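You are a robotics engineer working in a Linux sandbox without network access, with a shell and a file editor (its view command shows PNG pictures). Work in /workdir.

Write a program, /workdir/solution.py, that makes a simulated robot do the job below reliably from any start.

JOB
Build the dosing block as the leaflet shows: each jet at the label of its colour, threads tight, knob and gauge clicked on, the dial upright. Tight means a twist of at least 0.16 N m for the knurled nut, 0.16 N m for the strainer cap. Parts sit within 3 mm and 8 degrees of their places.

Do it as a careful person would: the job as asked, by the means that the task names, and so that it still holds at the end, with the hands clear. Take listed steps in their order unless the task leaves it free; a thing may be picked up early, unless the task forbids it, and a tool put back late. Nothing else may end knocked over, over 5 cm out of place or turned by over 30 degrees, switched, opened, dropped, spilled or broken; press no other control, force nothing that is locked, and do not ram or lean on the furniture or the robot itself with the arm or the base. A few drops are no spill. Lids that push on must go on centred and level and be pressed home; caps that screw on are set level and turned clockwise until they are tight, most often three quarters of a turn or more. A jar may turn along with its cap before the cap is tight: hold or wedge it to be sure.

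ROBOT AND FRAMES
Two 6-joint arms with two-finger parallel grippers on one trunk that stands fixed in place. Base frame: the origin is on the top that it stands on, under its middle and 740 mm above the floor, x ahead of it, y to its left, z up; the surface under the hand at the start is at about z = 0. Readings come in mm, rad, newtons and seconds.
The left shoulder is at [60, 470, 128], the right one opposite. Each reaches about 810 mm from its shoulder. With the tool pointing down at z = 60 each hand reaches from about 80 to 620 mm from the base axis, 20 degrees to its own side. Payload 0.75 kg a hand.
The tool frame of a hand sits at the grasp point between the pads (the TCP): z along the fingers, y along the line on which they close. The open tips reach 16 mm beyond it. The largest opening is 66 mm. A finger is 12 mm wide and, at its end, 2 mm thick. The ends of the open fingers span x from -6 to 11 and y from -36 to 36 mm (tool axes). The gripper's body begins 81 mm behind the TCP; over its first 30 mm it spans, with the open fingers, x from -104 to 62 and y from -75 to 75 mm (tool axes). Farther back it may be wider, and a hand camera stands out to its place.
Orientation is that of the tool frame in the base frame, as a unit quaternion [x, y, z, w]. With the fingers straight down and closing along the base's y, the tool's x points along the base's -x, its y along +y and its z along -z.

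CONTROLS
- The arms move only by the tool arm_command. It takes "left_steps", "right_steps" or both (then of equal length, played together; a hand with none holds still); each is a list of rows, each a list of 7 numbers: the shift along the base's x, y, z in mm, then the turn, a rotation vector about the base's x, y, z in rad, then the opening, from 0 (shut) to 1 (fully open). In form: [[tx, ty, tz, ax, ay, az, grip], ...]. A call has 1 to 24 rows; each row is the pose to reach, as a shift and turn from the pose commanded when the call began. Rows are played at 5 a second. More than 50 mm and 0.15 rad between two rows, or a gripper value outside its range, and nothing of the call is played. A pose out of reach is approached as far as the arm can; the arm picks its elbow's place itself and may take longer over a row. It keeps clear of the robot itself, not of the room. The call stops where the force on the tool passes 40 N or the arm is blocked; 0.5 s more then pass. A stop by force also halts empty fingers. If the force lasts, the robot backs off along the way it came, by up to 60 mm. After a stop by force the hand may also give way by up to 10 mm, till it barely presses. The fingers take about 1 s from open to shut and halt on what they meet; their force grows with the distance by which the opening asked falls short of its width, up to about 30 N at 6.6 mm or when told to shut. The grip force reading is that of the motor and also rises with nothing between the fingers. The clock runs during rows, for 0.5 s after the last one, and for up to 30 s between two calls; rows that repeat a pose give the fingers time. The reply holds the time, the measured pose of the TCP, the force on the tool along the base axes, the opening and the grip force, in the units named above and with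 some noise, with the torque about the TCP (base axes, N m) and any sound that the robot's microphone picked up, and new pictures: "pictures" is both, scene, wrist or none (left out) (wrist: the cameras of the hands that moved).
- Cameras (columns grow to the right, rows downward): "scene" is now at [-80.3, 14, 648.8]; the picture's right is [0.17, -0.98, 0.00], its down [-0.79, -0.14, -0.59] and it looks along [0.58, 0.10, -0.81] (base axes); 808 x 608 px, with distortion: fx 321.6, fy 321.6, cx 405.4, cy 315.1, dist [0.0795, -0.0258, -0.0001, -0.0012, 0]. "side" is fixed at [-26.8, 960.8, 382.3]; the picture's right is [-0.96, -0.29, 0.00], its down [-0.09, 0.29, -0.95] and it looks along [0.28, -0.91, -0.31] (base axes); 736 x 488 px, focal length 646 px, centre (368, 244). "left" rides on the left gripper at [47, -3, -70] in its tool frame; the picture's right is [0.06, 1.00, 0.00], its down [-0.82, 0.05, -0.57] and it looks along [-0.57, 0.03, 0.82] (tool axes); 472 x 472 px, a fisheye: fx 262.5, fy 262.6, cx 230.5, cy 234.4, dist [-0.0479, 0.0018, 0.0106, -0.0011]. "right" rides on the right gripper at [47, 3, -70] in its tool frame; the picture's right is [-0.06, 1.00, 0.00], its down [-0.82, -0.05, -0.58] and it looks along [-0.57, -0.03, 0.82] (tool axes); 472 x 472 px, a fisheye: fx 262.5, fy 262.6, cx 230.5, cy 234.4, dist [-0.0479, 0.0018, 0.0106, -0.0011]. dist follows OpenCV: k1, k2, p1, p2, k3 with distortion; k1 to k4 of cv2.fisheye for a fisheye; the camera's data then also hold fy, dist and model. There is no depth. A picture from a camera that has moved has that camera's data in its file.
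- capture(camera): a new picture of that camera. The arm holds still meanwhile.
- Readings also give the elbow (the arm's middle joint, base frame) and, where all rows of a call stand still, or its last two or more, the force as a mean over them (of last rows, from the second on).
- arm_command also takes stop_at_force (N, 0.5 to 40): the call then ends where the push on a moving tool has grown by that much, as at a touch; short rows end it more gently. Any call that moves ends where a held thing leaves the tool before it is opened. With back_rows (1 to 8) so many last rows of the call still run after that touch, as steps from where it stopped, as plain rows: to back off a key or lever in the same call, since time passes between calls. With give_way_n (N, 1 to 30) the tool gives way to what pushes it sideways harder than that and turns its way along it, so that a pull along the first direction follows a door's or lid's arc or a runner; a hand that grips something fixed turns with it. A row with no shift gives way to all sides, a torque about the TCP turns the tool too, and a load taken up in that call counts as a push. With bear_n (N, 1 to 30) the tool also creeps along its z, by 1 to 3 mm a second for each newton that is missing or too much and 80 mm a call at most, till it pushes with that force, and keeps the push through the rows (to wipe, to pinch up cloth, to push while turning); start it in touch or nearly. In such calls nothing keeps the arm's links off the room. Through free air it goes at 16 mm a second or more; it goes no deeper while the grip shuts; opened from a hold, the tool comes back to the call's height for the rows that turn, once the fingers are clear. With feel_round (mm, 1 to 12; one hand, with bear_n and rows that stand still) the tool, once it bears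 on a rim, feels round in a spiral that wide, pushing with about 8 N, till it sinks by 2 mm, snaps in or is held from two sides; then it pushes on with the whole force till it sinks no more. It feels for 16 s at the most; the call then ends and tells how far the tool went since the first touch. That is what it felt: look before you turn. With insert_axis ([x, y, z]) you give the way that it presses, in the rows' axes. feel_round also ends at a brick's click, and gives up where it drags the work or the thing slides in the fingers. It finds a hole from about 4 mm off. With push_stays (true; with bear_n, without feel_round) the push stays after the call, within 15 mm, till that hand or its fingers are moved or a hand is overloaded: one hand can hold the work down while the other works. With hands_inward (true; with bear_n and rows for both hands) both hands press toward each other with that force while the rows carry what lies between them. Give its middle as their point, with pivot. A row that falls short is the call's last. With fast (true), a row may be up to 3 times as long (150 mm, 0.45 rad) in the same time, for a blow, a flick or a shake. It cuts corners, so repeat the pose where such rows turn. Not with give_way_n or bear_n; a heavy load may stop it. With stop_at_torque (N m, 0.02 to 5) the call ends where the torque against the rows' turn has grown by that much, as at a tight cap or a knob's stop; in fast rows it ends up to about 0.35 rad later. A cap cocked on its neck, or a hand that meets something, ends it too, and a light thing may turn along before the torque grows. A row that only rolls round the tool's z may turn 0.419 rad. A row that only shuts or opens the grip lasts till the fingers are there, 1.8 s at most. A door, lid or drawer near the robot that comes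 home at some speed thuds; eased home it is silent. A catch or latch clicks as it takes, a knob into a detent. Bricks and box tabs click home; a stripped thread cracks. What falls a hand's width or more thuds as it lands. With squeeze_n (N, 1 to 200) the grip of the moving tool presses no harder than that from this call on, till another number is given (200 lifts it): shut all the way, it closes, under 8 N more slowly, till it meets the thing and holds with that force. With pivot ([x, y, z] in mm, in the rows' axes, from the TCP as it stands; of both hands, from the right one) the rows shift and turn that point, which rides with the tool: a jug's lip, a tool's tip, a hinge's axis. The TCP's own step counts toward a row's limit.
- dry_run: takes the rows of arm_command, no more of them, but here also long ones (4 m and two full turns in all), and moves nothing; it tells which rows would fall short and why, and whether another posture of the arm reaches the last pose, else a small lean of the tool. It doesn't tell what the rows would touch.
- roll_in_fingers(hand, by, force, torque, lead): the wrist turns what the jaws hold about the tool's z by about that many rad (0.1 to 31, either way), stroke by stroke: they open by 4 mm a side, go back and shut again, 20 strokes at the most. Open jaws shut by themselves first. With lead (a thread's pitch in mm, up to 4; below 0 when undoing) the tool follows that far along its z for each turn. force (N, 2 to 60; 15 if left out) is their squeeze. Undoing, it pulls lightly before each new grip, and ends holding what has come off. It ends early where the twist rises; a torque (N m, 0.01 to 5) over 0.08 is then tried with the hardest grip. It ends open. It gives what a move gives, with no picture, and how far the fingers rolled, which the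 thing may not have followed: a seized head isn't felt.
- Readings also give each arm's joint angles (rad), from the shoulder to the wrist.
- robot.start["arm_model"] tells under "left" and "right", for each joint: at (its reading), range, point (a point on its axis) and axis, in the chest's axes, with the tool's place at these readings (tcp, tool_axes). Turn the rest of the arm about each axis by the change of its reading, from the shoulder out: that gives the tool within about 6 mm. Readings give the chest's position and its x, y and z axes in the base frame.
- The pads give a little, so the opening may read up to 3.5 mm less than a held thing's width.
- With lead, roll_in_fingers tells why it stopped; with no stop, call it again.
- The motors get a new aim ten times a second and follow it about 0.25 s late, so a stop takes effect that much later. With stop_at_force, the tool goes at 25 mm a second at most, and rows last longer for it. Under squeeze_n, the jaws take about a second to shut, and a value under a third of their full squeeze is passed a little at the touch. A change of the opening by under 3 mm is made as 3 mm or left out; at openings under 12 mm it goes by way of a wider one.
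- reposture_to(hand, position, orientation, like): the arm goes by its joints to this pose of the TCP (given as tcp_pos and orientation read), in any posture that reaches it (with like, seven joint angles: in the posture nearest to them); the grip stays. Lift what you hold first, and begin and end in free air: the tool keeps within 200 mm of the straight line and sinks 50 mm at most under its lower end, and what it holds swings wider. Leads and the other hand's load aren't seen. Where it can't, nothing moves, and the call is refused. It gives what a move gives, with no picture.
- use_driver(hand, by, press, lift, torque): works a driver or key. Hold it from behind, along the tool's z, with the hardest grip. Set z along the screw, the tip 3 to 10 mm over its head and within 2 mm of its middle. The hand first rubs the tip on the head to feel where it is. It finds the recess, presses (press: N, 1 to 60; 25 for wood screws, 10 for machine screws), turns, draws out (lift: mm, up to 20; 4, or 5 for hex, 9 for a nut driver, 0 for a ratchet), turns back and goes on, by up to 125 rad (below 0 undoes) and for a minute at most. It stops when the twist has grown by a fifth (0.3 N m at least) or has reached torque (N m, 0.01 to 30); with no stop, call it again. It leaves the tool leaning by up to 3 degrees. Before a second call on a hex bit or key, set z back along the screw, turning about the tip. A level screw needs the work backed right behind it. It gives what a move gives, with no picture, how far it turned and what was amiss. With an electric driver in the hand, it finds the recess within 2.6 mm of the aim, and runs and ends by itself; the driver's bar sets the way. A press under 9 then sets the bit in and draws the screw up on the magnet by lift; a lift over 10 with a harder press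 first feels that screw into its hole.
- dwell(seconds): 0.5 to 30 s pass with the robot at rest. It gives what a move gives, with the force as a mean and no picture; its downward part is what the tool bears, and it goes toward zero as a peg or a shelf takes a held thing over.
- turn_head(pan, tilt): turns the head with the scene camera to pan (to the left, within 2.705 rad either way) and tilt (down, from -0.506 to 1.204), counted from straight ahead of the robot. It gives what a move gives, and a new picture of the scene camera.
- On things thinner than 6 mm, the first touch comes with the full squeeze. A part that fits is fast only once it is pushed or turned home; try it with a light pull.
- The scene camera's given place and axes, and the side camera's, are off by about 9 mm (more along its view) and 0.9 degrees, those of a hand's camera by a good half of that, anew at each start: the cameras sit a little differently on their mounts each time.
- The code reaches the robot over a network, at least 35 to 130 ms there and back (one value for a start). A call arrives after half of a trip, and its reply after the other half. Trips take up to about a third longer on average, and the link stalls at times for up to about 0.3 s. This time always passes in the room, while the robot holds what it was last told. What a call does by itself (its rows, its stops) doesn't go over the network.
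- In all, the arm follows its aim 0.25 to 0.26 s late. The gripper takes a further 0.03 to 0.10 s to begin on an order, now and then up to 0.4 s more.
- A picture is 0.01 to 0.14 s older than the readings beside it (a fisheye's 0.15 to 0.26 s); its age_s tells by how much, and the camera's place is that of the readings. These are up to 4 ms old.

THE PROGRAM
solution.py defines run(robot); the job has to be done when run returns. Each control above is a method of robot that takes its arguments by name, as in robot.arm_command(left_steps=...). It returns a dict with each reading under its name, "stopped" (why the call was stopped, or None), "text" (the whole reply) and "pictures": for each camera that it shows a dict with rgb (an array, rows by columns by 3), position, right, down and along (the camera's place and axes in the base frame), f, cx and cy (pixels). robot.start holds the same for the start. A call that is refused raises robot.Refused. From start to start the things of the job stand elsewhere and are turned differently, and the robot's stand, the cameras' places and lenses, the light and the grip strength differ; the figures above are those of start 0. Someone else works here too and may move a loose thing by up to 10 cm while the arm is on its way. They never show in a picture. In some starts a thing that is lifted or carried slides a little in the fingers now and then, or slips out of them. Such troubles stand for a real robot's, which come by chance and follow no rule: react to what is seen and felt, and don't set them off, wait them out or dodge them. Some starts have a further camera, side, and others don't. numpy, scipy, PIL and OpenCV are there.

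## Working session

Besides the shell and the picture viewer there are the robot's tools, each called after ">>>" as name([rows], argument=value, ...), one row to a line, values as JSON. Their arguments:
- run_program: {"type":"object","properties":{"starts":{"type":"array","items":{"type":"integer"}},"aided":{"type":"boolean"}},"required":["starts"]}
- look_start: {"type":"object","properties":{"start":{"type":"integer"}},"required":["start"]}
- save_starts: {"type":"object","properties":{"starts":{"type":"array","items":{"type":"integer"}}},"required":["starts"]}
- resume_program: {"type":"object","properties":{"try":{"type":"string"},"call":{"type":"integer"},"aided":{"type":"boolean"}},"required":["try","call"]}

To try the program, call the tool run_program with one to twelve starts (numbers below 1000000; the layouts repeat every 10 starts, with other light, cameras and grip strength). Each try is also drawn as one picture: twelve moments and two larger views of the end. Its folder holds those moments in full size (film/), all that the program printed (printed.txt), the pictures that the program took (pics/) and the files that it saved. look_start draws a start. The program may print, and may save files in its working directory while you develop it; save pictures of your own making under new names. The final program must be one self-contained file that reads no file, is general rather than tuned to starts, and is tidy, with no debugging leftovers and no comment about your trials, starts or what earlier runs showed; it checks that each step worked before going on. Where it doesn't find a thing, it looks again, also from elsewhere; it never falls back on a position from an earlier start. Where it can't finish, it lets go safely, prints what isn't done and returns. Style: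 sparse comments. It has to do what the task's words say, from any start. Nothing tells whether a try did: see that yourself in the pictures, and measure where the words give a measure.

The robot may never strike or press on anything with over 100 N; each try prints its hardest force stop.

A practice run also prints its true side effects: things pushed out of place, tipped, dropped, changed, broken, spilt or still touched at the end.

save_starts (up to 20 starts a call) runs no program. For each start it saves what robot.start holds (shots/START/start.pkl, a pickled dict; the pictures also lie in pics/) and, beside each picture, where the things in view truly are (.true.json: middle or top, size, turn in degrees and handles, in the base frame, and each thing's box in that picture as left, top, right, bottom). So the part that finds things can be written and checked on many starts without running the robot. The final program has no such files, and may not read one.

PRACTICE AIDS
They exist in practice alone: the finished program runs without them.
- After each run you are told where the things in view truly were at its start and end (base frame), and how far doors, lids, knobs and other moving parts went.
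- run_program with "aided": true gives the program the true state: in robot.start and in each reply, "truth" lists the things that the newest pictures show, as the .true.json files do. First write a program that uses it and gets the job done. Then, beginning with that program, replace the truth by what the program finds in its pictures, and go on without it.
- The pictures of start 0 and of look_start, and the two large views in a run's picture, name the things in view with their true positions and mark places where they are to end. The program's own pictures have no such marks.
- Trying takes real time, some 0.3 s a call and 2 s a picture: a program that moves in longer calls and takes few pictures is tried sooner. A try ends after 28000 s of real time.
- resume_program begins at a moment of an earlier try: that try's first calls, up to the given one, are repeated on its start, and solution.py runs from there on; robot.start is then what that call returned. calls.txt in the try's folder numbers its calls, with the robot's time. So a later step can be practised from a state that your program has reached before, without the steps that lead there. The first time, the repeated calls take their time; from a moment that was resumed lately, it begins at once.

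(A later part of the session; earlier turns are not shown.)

```bash
cd /workdir; sed -n 1,700p solution.py
```

```text
"""Builds the dosing block: valves, jets, hose tails, nuts, strainer, cap, gauge, knob.

Each arm first calibrates itself with its hand camera on the block. All parts are then
found, gripped, set and checked by fitting their outlines to the pictures.
Lengths are in mm, angles in rad.
"""
import copy
import functools
import itertools
from dataclasses import dataclass

import cv2
import numpy as np
from scipy.optimize import least_squares
from scipy.spatial.transform import Rotation

EX, EY, EZ = np.eye(3)
DOWN = np.diag([-1.0, 1.0, -1.0])
SPINS = np.arange(24) * np.pi / 12


class Trouble(Exception):
    """A step did not work."""


def rot(vector):
    return cv2.Rodrigues(np.asarray(vector, float).reshape(3))[0]


def rotvec(matrix):
    return Rotation.from_matrix(matrix).as_rotvec()


def norm(vector):
    return float(np.linalg.norm(vector))


def apart(one, other):
    return norm((one - other)[:2])


def unit(vectors):
    return vectors / np.maximum(np.linalg.norm(vectors, axis=-1, keepdims=True), 1e-9)


def wrap(angle):
    return (angle + np.pi) % (2 * np.pi) - np.pi


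def cheapest(options):
    return min(options, key=lambda option: option[0], default=(np.inf, None))


def heading(angle):
    return np.array([np.cos(angle), np.sin(angle), 0.0])


def bearing(vector):
    return float(np.arctan2(vector[1], vector[0]))


def swing(start, end):
    """The shortest rotation from one direction to another."""
    axis = np.cross(start, end)
    return rot(unit(axis) * np.arctan2(norm(axis), start @ end))


class Pose:
    def __init__(self, p=(0, 0, 0), R=np.eye(3)):
        self.p, self.R = np.array(p, float), np.array(R, float)

    def __mul__(self, other):
        return Pose(self(other.p), self.R @ other.R)

    def __call__(self, points):
        return np.asarray(points, float) @ self.R.T + self.p

    def inv(self):
        return Pose(-self.p @ self.R, self.R.T)

    def up(self, height):
        return Pose(self.p + height * EZ, self.R)

    def minus(self, other):
        return np.r_[self.p - other.p, rotvec(self.R @ other.R.T)]

    def plus(self, step):
        return Pose(self.p + step[:3], rot(step[3:]) @ self.R)

    @property
    def axis(self):
        return self.R[:, 2]

    @property
    def tilt(self):
        return float(np.arccos(np.clip(self.R[2, 2], -1, 1)))


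def about(centre, step):
    """A shift with a turn about the given point."""
    R = rot(step[3:])
    return Pose(centre + step[:3] - R @ centre, R)


# ---------------------------------------------------------------- pictures

def sample(image, uv):
    flat = np.nan_to_num(uv.reshape(-1, 2), nan=-9).clip(-9, 9999).astype(np.float32)
    count = len(flat)
    flat = np.resize(flat, (count // 256 + 1, 256, 2))
    values = cv2.remap(image, flat, None, cv2.INTER_LINEAR)
    return values.reshape(-1, *image.shape[2:])[:count].reshape(uv.shape[:-1] + image.shape[2:])


def edge_directions(rgb, faint):
    """Each pixel's direction of change as a doubled angle, of length near one at a clear edge."""
    dy, dx = np.gradient(np.log(rgb + 20), axis=(0, 1))
    slope = ((dx + 1j * dy) ** 2).sum(-1)
    return slope / (abs(slope) + faint)


class View:
    """A picture with its lens, its place, and a mask of what is not hidden by the hand."""

    def __init__(self, picture, gain=np.ones(3)):
        self.pose = Pose(picture["position"], np.array([picture[k] for k in ("right", "down", "along")]).T)
        self.focal = np.array([picture["f"], picture.get("fy", picture["f"])])
        self.middle = np.array([picture["cx"], picture["cy"]])
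        self.dist = list(picture.get("dist", [0] * 5))
        self.fisheye = picture.get("model") == "fisheye"
        self.rgb = cv2.GaussianBlur(picture["rgb"].astype(np.float32), (0, 0), 0.7) * np.float32(gain)
        self.free = np.zeros(self.rgb.shape[:2], np.float32)
        self.free[4:-4, 4:-4] = 1
        if self.fisheye:
            v, u = np.indices(self.free.shape)
            self.free *= np.hypot(u - self.middle[0], v - self.middle[1]) < 0.97 * self.focal[0]
        top = self.free[:len(self.free) // 2] > 0
        self.level = float(np.median(self.rgb[:len(top)][top].mean(1)))
        slopes = edge_directions(self.rgb, 0.002)
        self.slopes = cv2.GaussianBlur(np.dstack([slopes.real, slopes.imag]).astype(np.float32), (0, 0), 1.2)

    def at(self, pose):
        view = copy.copy(self)
        view.pose = pose
        return view

    def project(self, points):
        x, y, z = np.moveaxis((points - self.pose.p) @ self.pose.R, -1, 0)
        k = self.dist
        if self.fisheye:
            r = np.maximum(np.hypot(x, y), 1e-9)
            t = np.minimum(np.arctan2(r, z), 1.6)
            scale = t * np.polyval([k[3], k[2], k[1], k[0], 1], t * t) / r
            x, y = x * scale, y * scale
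        else:
            x, y = x / np.maximum(z, 1), y / np.maximum(z, 1)
            r2 = np.minimum(x * x + y * y, 2.5)
            scale = np.polyval([k[4], k[1], k[0], 1], r2)
            x, y = (x * scale + 2 * k[2] * x * y + k[3] * (r2 + 2 * x * x),
                    y * scale + 2 * k[3] * x * y + k[2] * (r2 + 2 * y * y))
        return np.stack([x, y], -1) * self.focal + self.middle

    def colours(self, points):
        return sample(self.rgb, self.project(points))

    def sees(self, points):
        return sample(self.free, self.project(points)) > 0.9

    def scale(self, point):
        """Pixels to a millimetre at that point."""
        return self.focal[0] / norm(point - self.pose.p)


def grid(centre, half, step, turn=0.0):
    line = np.arange(-half, half + step / 2, step)
    return centre + line[None, :, None] * heading(turn) + line[:, None, None] * heading(turn + np.pi / 2)


def chroma(rgb):
    return rgb / (rgb.sum(-1, keepdims=True) + 15)


# ---------------------------------------------------------------- outlines

class Edges:
    """Points on a model's edges: place, direction, outward side, and the change of colour
    that is expected on going outward (zero where it isn't known)."""

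    def __init__(self, points, along, outward, tone=(0, 0, 0)):
        self.data = np.stack(np.broadcast_arrays(points, along, outward, np.array(tone, float)), 1)

    @staticmethod
    def of(data):
        return Edges(*data.transpose(1, 0, 2))

    @staticmethod
    def join(parts):
        return Edges.of(np.concatenate([part.data for part in parts]))

    @property
    def points(self):
        return self.data[:, 0]

    def only(self, keep):
        return Edges.of(self.data[keep])

    def moved(self, pose):
        return Edges(pose(self.points), self.data[:, 1] @ pose.R.T, self.data[:, 2] @ pose.R.T, self.data[:, 3])


def circle(centre, radius, tone=(0, 0, 0), count=28):
    a = np.arange(count) * 2 * np.pi / count
    out = np.c_[np.cos(a), np.sin(a), 0 * a]
    return Edges(centre + radius * out, np.cross(EZ, out), out, tone)


def line(start, end, outward, count, tone=(0, 0, 0)):
    start, end = np.array(start, float), np.array(end, float)
    t = (np.arange(count)[:, None] + 1) / (count + 1)
    return Edges(start + t * (end - start), unit(end - start), np.array(outward, float), tone)


def rectangle(centre, half, step, tone=(0, 0, 0)):
    sides = []
    for sign, (a, b) in itertools.product((1, -1), ((0, 1), (1, 0))):
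        out, along = sign * np.eye(3)[a], np.eye(3)[b] * half[b]
        middle = centre + out * half[a]
        sides.append(line(middle - along, middle + along, out, max(3, int(2 * half[b] / step)), tone))
    return Edges.join(sides)


def hidden(points, eye, pose, layers, margin=0.0):
    """Which points lie behind a stack of cylinders (radius, bottom, top)."""
    inverse = pose.inv()
    points, eye = inverse(points), inverse(eye)
    ray = eye - points
    rise = np.where(abs(ray[:, 2]) < 1e-6, 1e-6, ray[:, 2])
    nearest = -(points[:, :2] * ray[:, :2]).sum(1) / np.maximum((ray[:, :2] ** 2).sum(1), 1e-9)
    result = np.zeros(len(points), bool)
    for radius, bottom, top in layers:
        ends = np.sort([(z - points[:, 2]) / rise for z in (bottom - margin, top + margin)], 0)
        first, last = np.maximum(ends[0], 0), np.minimum(ends[1], 1)
        t = np.clip(nearest, first, last)[:, None]
        result |= (first < last) & (np.linalg.norm((points + t * ray)[:, :2], axis=1) < radius + margin)
    return result


@dataclass
class Match:
    motion: Pose
    score: float
    seen: float
    info: np.ndarray


def trace(view, edges, reach):
    """Looks across each edge point for the edge in the picture."""
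    points, along, outward, tone = edges.data.transpose(1, 0, 2)
    uv = view.project(points)
    normal = unit(view.project(points + 0.1 * along) - uv)[:, ::-1] * [1, -1]
    normal *= np.where(((view.project(points + 0.1 * outward) - uv) * normal).sum(1) < 0, -1, 1)[:, None]
    steps = np.arange(-reach - 1, reach + 1.01, 0.25)
    profile = sample(view.rgb, uv[:, None] + normal[:, None] * steps[:, None])
    level = (profile[:, 6:] + profile[:, :-6]).mean(2, keepdims=True) / 2
    change = (profile[:, 6:] - profile[:, :-6]) * np.sqrt(140 / (level + 20))
    steps = steps[3:-3]
    strength = np.where(tone.any(1)[:, None], (change * tone[:, None]).sum(2), np.linalg.norm(change, axis=2) / 1.7)
    peak = np.zeros(strength.shape, bool)
    peak[:, 1:-1] = (strength[:, 1:-1] >= strength[:, 2:]) & (strength[:, 1:-1] > strength[:, :-2])
    merit = np.sqrt(strength.clip(0)) * peak * np.exp(-0.5 * (steps / reach) ** 2)
    best, rows = merit.argmax(1).clip(1, len(steps) - 2), np.arange(len(uv))
    a, b, c = (strength[rows, best + k] for k in (-1, 0, 1))
    offset = steps[best] + 0.125 * np.clip((a - c) / np.minimum(a - 2 * b + c, -1e-6), -1, 1)
    found = uv + normal * offset[:, None]
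    return found, normal, (merit[rows, best] > 0) & (b > 7) & (sample(view.free, found) > 0.9)


def align(view, edges, centre, spread, reaches):
    """Moves a model rigidly till its edges lie on the picture's. The spread is the expected
    size of the shift and of the turn about the centre."""
    scale = np.diag(np.array(spread, float))
    x, info, score = np.zeros(6), np.eye(6), 0.0
    shown = edges
    for reach in reaches:
        shown = edges.only(view.sees(about(centre, scale @ x)(edges.points)))
        if len(shown.points) < 8:
            return Match(Pose(), 0.0, 0.0, np.zeros((6, 6)))
        found, normal, good = trace(view, shown.moved(about(centre, scale @ x)), reach)

        def misfit(x):
            return ((view.project(about(centre, scale @ x)(shown.points)) - found) * normal).sum(1)

        error = misfit(x)
        slope = np.array([misfit(x + 1e-3 * e) - error for e in np.eye(6)]).T / 1e-3
        start = x
        for width in (reach / 2, reach / 3, reach / 5, reach / 5):
            weight = good / (1 + ((error + slope @ (x - start)) / width) ** 2) / max(0.8, reach / 4) ** 2
            info = slope.T @ (slope * weight[:, None])
            x = np.linalg.solve(info + np.eye(6), slope.T @ (weight * (slope @ start - error)))
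        score = float(np.mean(good & (abs(misfit(x)) < 0.9)))
    inverse = np.linalg.pinv(scale)
    return Match(about(centre, scale @ x), score, len(shown.points) / len(edges.points), inverse.T @ info @ inverse)


# ---------------------------------------------------------------- the block

LABEL_TONES = {"green": (0.5, -0.6, 0.1), "blue": (0.6, 0.1, -0.7), "red": (-0.7, 0.35, 0.35)}
LIGHTER = np.full(3, 1 / 3)
OFF_BRASS = (-0.7, -0.2, 0.3)
BLOCK_TINT = np.array([0.88, 1.0, 1.09])
PITCH, ROW, DECK = 75.0, 36.0, 33.0
PORTS = [np.array([k * PITCH, ROW, DECK + 27.0]) for k in (-1, 0, 1)]
STRAINER_PORT = np.array([-PITCH, -ROW, DECK + 16.7])
SPINDLE = np.array([0.0, -ROW, DECK + 5.6])
SOCKET = np.array([PITCH, -ROW, DECK + 12.6])
LABELS = [np.array([k * PITCH, 4.0, DECK]) for k in (-1, 0, 1)]
BOSSES = [(Pose(p), [(r, DECK - p[2], h)]) for p, r, h in
          [*((p, 14.5, 0) for p in PORTS), (STRAINER_PORT, 14.5, 0), (SOCKET, 10.7, 0), (SPINDLE, 11, 0)]]
BOSSES.append((Pose(SPINDLE), [(4, 0, 12)]))


class Block:
    def __init__(self, pose, colours):
        self.pose, self.colours = pose, colours
        parts = [rectangle(p, (31, 7.2), 4, LABEL_TONES[c]) for p, c in zip(LABELS, colours)]
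        for port in (*PORTS, STRAINER_PORT):
            parts += [circle(port, 10.5, LIGHTER), circle(port, 14.5, -LIGHTER)]
        parts += [circle(SOCKET, 5.6, (0.7, 0.3, -0.2), 16), circle(SOCKET, 10.7, OFF_BRASS),
                  circle(SPINDLE, 11.0, OFF_BRASS), rectangle((DECK - 2.1) * EZ, (111.9, 65.8), 6)]
        self.edges = Edges.join(parts)

    def outline(self, view, things=()):
        edges = self.edges.moved(self.pose)
        covered = np.zeros(len(edges.points), bool)
        for pose, layers in BOSSES:
            covered |= hidden(edges.points, view.pose.p, self.pose * pose, layers, -0.4)
        for thing in things:
            covered |= hidden(edges.points, view.pose.p, thing.pose, thing.kind.layers, 1.5)
        return edges.only(~covered)

    def white_balance(self, view):
        points = self.pose([[x, y, DECK] for x in (-45, -38, -30, 30, 38, 45) for y in (-50, -35, -20, 25, 40, 55)])
        grey = np.median(view.colours(points[view.sees(points)]), 0) / BLOCK_TINT
        return grey.mean() / grey


def label_rows(view, centre, half):
    """The likeliest places for a row of three labels, as blocks facing either way."""
    step, found = 2.0, []
    for turn in np.arange(0, np.pi, np.pi / 40):
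        points = grid(np.r_[centre[:2], DECK], half + 110, step, turn)
        r, g, b = np.moveaxis(chroma(view.colours(points)) * view.sees(points)[..., None], -1, 0)
        maps = {}
        for colour, tint in (("green", g - (r + b) / 2), ("blue", b - (r + g) / 2), ("red", r - (g + b) / 2)):
            bar = cv2.blur(tint, (27, 5))
            maps[colour] = (bar - np.maximum(np.roll(bar, 8, 0), np.roll(bar, -8, 0))).clip(0, 0.15) + 0.004
        for colours in itertools.permutations(maps):
            merit = np.prod([np.roll(maps[c], -int(k * PITCH / step), 1) for k, c in zip((-1, 0, 1), colours)], 0)
            merit = cv2.GaussianBlur(merit, (0, 0), 1)[55:-55, 55:-55]
            at = np.unravel_index(merit.argmax(), merit.shape)
            found.append((merit[at], points[55:-55, 55:-55][at], turn, colours))
    _, middle, turn, colours = max(found, key=lambda entry: entry[0])
    poses = [Pose(middle, rot(angle * EZ)) * Pose(-LABELS[1]) for angle in (turn, turn + np.pi)]
    return [Block(poses[0], colours), Block(poses[1], colours[::-1])]


def find_block(view, centre, half, things=(), colours=None):
    """The block as this picture shows it, and how well it matches."""
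    results = []
    for block in label_rows(view, centre, half):
        if colours in (None, block.colours):
            sharp = view.scale(block.pose.p)
            reaches = [max(1.5, mm * sharp) for mm in (9, 9, 7, 5, 3, 2, 1.2, 1.2)]
            tilt = 0.06 if view.fisheye else 0.015
            match = align(view, block.outline(view, things), block.pose.p, (8, 8, 10, tilt, tilt, 0.06), reaches)
< truncated lines 376-383 >
..., 4, 5, 6]
FULL_GAP, TIP = 66.0, 16.0
TIP_FRONT, TIP_BACK = 7.9, -1.65
PAD = (TIP_FRONT + TIP_BACK) / 2
CRUISE = 180.0
BENT, TAUT, STRAIGHT = 0.65, 0.45, 0.3  # least angles of the elbow: in free moves, in fine work, and ever


def finger_edges(gap):
    parts = []
    for side in (1, -1):
        front, back = (np.array([x, side * gap / 2, TIP]) for x in (TIP_FRONT, TIP_BACK))
        parts += [line(front, back, -side * EY, 5, LIGHTER),
                  line(back, back + [-12.2, side * 3.2, -36], -side * EY, 14, LIGHTER),
                  line(front + [0, side * 3.1, 0], front + [5.1, side * 10.8, -22], EX + EZ, 14, LIGHTER)]
    return Edges.join(parts)


def finger_hull(gap, side, rises):
    """Points round a finger's cross-sections, at these distances from its tip."""
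    return np.array([[x, side * (gap / 2 + y), TIP - h] for h in rises
                     for x in np.linspace(TIP_FRONT + 0.3 * h, TIP_BACK - 0.38 * h, 4) for y in (0, 3 + 0.4 * h)])


def unhindered(reply):
    if reply["stopped"]:
        raise Trouble(reply["stopped"].split(";")[0])


class Chain:
    """The joints of one arm."""

    def __init__(self, start, side):
        model = start["arm_model"][side]
        chest = Pose(start["chest position"], np.array(start["chest axes"]).T)
        self.at, self.range = np.array(model["at"])[JOINTS], np.array(model["range"])[JOINTS]
        self.points = chest(np.array(model["point"])[JOINTS])
        self.axes = unit(np.array(model["axis"])[JOINTS] @ chest.R.T)
        self.tool = chest * Pose(model["tcp"], Rotation.from_matrix(np.array(model["tool_axes"]).T).as_matrix())
        self.shoulder = self.points[0]

    def forward(self, joints):
        """The tool's pose and its change with each joint."""
        link, axes, points = Pose(), [], []
        for axis, point, turn in zip(self.axes, self.points, joints - self.at):
            axes.append(link.R @ axis)
            points.append(link(point))
            R = rot(axis * turn)
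            link = link * Pose(point - R @ point, R)
        pose = link * self.tool
        return pose, np.r_[np.cross(axes, pose.p - points).T, np.transpose(axes)]

    def inverse(self, target):
        """The joint angles for a pose, or None where it is out of reach."""
        joints = self.at.copy()
        joints[0] += self.axes[0, 2] * wrap(bearing(target.p - self.shoulder) - bearing(self.tool.p - self.shoulder))
        pose, slope = self.forward(joints)
        joints[5] += bearing(pose.R.T @ target.R[:, 0]) * np.sign(slope[3:, 5] @ pose.axis)
        for _ in range(16):
            pose, slope = self.forward(joints)
            step = np.linalg.lstsq(slope, target.minus(pose), rcond=None)[0]
            joints += step * min(1, 0.4 / max(abs(step).max(), 1e-9))
            if abs(step).max() < 1e-5:
                joints[5] = wrap(joints[5])
                inside = (joints > self.range[:, 0] + 0.08) & (joints < self.range[:, 1] - 0.08)
                return joints if inside.all() and joints[2] > STRAIGHT else None
        return None


class Arm:
    """An arm with its hand and camera. Poses are true ones, as far as it is calibrated."""

    def __init__(self, robot, side):
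        self.robot, self.side = robot, side
        self.chain = Chain(robot.start, side)
        self.errors = np.zeros(11)
        self.gain, self.sounds = np.ones(3), ""
        self.note(robot.start)
        self.grip, self.drag, self.slant = min(self.gap, FULL_GAP), 4.0, np.zeros(3)
        self.mount = self.nominal = None

    def note(self, reply):
        self.reply = reply
        self.joints = np.array(reply[self.side + "_joint angles"])[JOINTS]
        self.read = Pose(reply[self.side + "_tcp_pos"], Rotation.from_quat(reply[self.side + "_orientation"]).as_matrix())
        self.gap = reply[self.side + "_opening"]
        self.force = np.array(reply[self.side + "_ft_force"])
        self.twist = -float(self.read.axis @ reply[self.side + "_wrist_torque"])
        self.sounds += reply.get("heard", "")
        return reply

    @property
    def snapped(self):
        """Whether something was heard to snap in, and not to pop out again."""
        return self.sounds.rfind("snap") > self.sounds.rfind("pop")

    @property
    def stretched(self):
        """Whether the elbow is so straight that further moves would only make the arm sink."""
        return self.joints[2] < STRAIGHT - 0.08

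    def correction(self, joints, errors):
        """From the read pose to the true one, by the joints' offsets, their sag and the base's shift."""
        pose, slope = self.chain.forward(joints)
        bent = joints + errors[:6]
        bent[1:3] += errors[6:8] * slope[2, 1:3] / 400
        return Pose(errors[8:]) * self.chain.forward(bent)[0] * pose.inv()

    @property
    def pose(self):
        return self.correction(self.joints, self.errors) * self.read

    def solve(self, target, elbow=BENT):
        """The joint readings at which the tool is at the target, or None."""
        joints = self.joints
        for _ in range(2):
            joints = self.chain.inverse(self.correction(joints, self.errors).inv() * target)
            if joints is None:
                return None
        return joints if joints[2] > elbow else None

    def leaned(self, target, most=0.7, elbow=BENT):
        """The pose with the least outward lean that makes it reachable, or None."""
        across = heading(bearing(target.p - self.chain.shoulder) - np.pi / 2)
        for lean in np.arange(0, most + 0.01, 0.03):
            pose = Pose(target.p, rot(across * lean) @ target.R)
            if self.solve(pose, elbow) is not None:
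                return pose
        return None

    def play(self, steps, grip=None, **options):
        """Plays shifts and turns, each counted from the present command."""
        self.grip = self.grip if grip is None else float(np.clip(grip, 0, FULL_GAP))
        rows = [[*map(float, step), self.grip / FULL_GAP] for step in steps]
        return self.note(self.robot.arm_command(**{self.side + "_steps": rows}, **options))

    def shift(self, step, stride=30.0, **options):
        count = int(max(1, np.ceil(norm(step[:3]) / stride), np.ceil(norm(step[3:]) / 0.12)))
        for rows in np.array_split(np.arange(count), -(-count // 20)):
            reply = self.play([step * (i + 1) / count for i in range(len(rows))], **options)
            if reply["stopped"]:
                break
        return reply

    def error(self, target):
        """The shift and turn that the readings have to make for the tool to be at the target."""
        return (self.read * self.pose.inv() * target).minus(self.read)

    def move(self, target, stride=30.0, elbow=BENT):
        """Goes straight to the target, and leans the tool as far as the elbow needs it."""
        unhindered(self.shift(self.error(self.leaned(target, elbow=elbow) or target), stride))

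    def rise(self, height):
        for _ in range(3):
            if self.pose.p[2] < height - 12:
                self.move(self.pose.up(height - self.pose.p[2]))

    def path(self, target, count):
        """The poses on the way there by the joints, which keeps them within their ranges."""
        end = self.solve(target, TAUT)
        if end is None:
            raise Trouble(f"the {self.side} arm cannot reach there")
        return [self.chain.forward(joints)[0] for joints in np.linspace(self.joints, end, count + 1)]

    def sweep(self, target):
        path, last = self.path(target, 8), self.read
        steps = np.array([a.minus(b) for a, b in zip(path, path[1:])])
        path = self.path(target, int(8 * np.linalg.norm(steps.reshape(8, 2, 3) / [[36], [0.125]], axis=2).max()) + 1)
        for first in range(1, len(path), 20):
            rows = path[first:first + 20]
            unhindered(self.play([pose.minus(last) for pose in rows]))
            last = rows[-1]

    def reaches(self, target, gap):
        """Whether the tool can come down to the target without meeting the robot itself."""
        above = self.leaned(target.up(max(40, self.pose.p[2] - target.p[2]))) or target
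        steps = [pose.minus(self.read) for pose in self.path(above, 4)[1:]] + [self.error(target.up(-2))]
        rows = [[*map(float, step), min(1.0, gap / FULL_GAP)] for step in steps]
        return "fall short" not in self.robot.dry_run(**{self.side + "_steps": rows})["text"]

    def travel(self, target, height=CRUISE):
        self.rise(height)
        self.sweep(self.leaned(target.up(max(0, height - target.p[2]))) or target)
        if target.p[2] < height:
            self.move(target)

    def park(self):
        rest = Pose(self.chain.shoulder * [1, 1, 0] + [260, 0, 230], DOWN)
        if norm(rest.p - self.pose.p) > 60:
            self.travel(rest, 220)

    def lower(self, target, point, push=6.0, stride=14.0):
        """Lowers the tool in shortening steps and steers the given point of it by the readings.
        Tells whether it touched something before it got there."""
        for count in range(60):
            level = self.leaned(target.up(self.pose.p[2] - target.p[2]), 0.2, TAUT) or target
            error = np.r_[target(point) - self.pose(point), level.minus(self.pose)[3:]]
            if error[2] > -0.7 or "out of reach" in self.reply["text"] and count > 8:
                break
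            step = error * [0.7, 0.7, 0, 0.4, 0.4, 0.4]
            step[:3] -= np.cross(step[3:], self.pose.R @ point)
            step[2] = -np.clip(-0.55 * error[2], 1.2 if norm(error[:2]) < 0.8 else 0.6, stride)
            if self.play([step])["stopped"] or self.force[2] > self.drag + push:
                return True
        return False

    def approach(self, target, point):
        """Comes down through free air, and notes the drag of the joints on the way."""
        forces = []
        while self.pose.p[2] > target.p[2] + 5 and len(forces) < 12:
            error = target.minus(self.pose)
            self.move(self.pose.plus(error * [0.9, 0.9, 0.65, 0.7, 0.7, 0.7]), 14, TAUT)
            forces.append(self.force[2])
            if self.force[2] > 17:
                return True
        self.drag = float(np.clip(max(forces[-2:], default=self.drag), 1, 9))
        return self.lower(target, point)

    def relax(self):
        """Takes the push off what the tool bears on."""
        for _ in range(20):
            if self.force[2] < self.drag + 2:
                break
            self.play([[0, 0, np.clip((self.force[2] - self.drag) / 5, 0.8, 3), 0, 0, 0]])

    def bear(self, push):
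        """Sets the tool to push down with about this force."""
        for _ in range(5):
            if self.force[2] > push - 1.5:
                break
            self.play([[0, 0, -np.clip((push - self.force[2]) / 3, 0.8, 2.5), 0, 0, 0]])

    def roll(self, angle, step=np.zeros(6), rate=0.14, **options):
        """Turns the tool clockwise about its commanded axis, which slants from the read one."""
        axis = unit(self.read.axis + self.slant)
        shares = np.linspace(0, 1, int(abs(angle) / rate) + 2)[1:]
        return self.play([np.r_[step[:3] * t, rotvec(rot(step[3:] * t) @ rot(axis * angle * t))] for t in shares], **options)

    def unwind(self, joint, place):
        """Rolls the free tool till its last joint reads so, keeps it in that place, and learns the slant."""
        for _ in range(8):
            angle = float(np.clip(self.joints[5] - joint, -1.4, 1.4))
            step = np.r_[0.7 * (place.p - self.pose.p), 0.6 * rotvec(swing(self.pose.axis, place.axis))]
            if abs(angle) < 0.2 and norm(step[:3] * [1, 1, 0.5]) < 0.8 and norm(step[3:]) < 0.008:
                break
            before = self.read.axis
            unhindered(self.roll(angle * (abs(angle) > 0.2), step))
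            if abs(angle) > 0.8:
                drift = self.read.axis - rot(step[3:]) @ before
                self.slant = self.slant + 0.5 * np.linalg.lstsq(rot(before * angle) - np.eye(3), drift, rcond=1e-3)[0]

    def set_gap(self, gap):
        self.play(np.zeros((3, 6)), gap)

    def open(self):
        if self.grip < FULL_GAP:
            self.set_gap(FULL_GAP)

    def look(self):
        picture = self.play(np.zeros((2, 6)), pictures="wrist")["pictures"][self.side]
        view = View(picture, self.gain)
        if self.nominal is None:
            self.mount = self.nominal = self.read.inv() * view.pose
        self.read.R = view.pose.R @ self.nominal.R.T
        in_hand = view.at(self.mount)
        view.free[int(view.middle[1] + 0.45 * view.focal[1]):] = 0
        for side in (1, -1):
            corners = in_hand.project(finger_hull(self.gap - 1.5, side, np.arange(-1, 70, 5)))
            cv2.fillConvexPoly(view.free, cv2.convexHull(corners.round().astype(np.int32)), 0)
        return view.at(self.pose * self.mount)


# ---------------------------------------------------------------- calibration

ARM_SPREAD = [0.02, 0.02, 0.03, 0.03, 0.05, 0.05, 0.006, 0.006, 1, 1, 1]
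MOUNT_SPREAD = [5, 5, 5, 0.012, 0.012, 0.012]


def weights(info, floor):
    return np.linalg.cholesky(np.linalg.inv(np.linalg.pinv(info) + np.diag(floor) ** 2)).T


class Calibration:
    """Fits an arm's errors and its camera's mount to pictures of the block and of the fingers."""

    def __init__(self, arm, block, known):
        self.arm, self.block, self.home = arm, block, block.pose
        self.spread = np.r_[ARM_SPREAD, MOUNT_SPREAD, [0.5, 0.5, 0.2, 1e-3, 1e-3, 2e-3] if known else [50, 50, 0.2, 1e-3, 1e-3, 0.2]]
        self.shots, self.views, self.fingers = [], [], None

    def add(self, view):
        arm = self.arm
        score, seen = find_block(view, self.block.pose.p, 60, colours=self.block.colours)
        if score > 0.5:
            match = align(view, seen.outline(view), seen.pose.p, (5, 5, 5, 0.05, 0.05, 0.05), (2, 1.5, 1.5))
            self.shots.append((arm.joints, arm.read, view.pose.inv() * match.motion * seen.pose,
                               weights(match.info, [0.3] * 3 + [0.002] * 3)))
            self.views.append(view)
            self.fit()

    def add_fingers(self):
        view = self.views[0].at(self.arm.mount)
        view.rgb = np.max([v.rgb for v in self.views], 0)
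        view.free = np.ones_like(view.free)
        match = align(view, finger_edges(self.arm.gap), np.zeros(3), (4, 4, 4, 0.01, 0.01, 0.01), (14, 10, 7, 4, 3, 2, 2))
        if match.score > 0.7:
            self.fingers = match.motion.inv() * self.arm.mount, weights(match.info, [0.5] * 3 + [0.004] * 3)
            self.fit()

    def unpack(self, x):
        x = x * self.spread
        return x[:11], self.arm.nominal.plus(x[11:17]), self.home.plus(x[17:])

    def misfit(self, x):
        errors, mount, block = self.unpack(x)
        rows = [weight @ (self.arm.correction(joints, errors) * read * mount * seen).minus(block)
                for joints, read, seen, weight in self.shots]
        if self.fingers:
```

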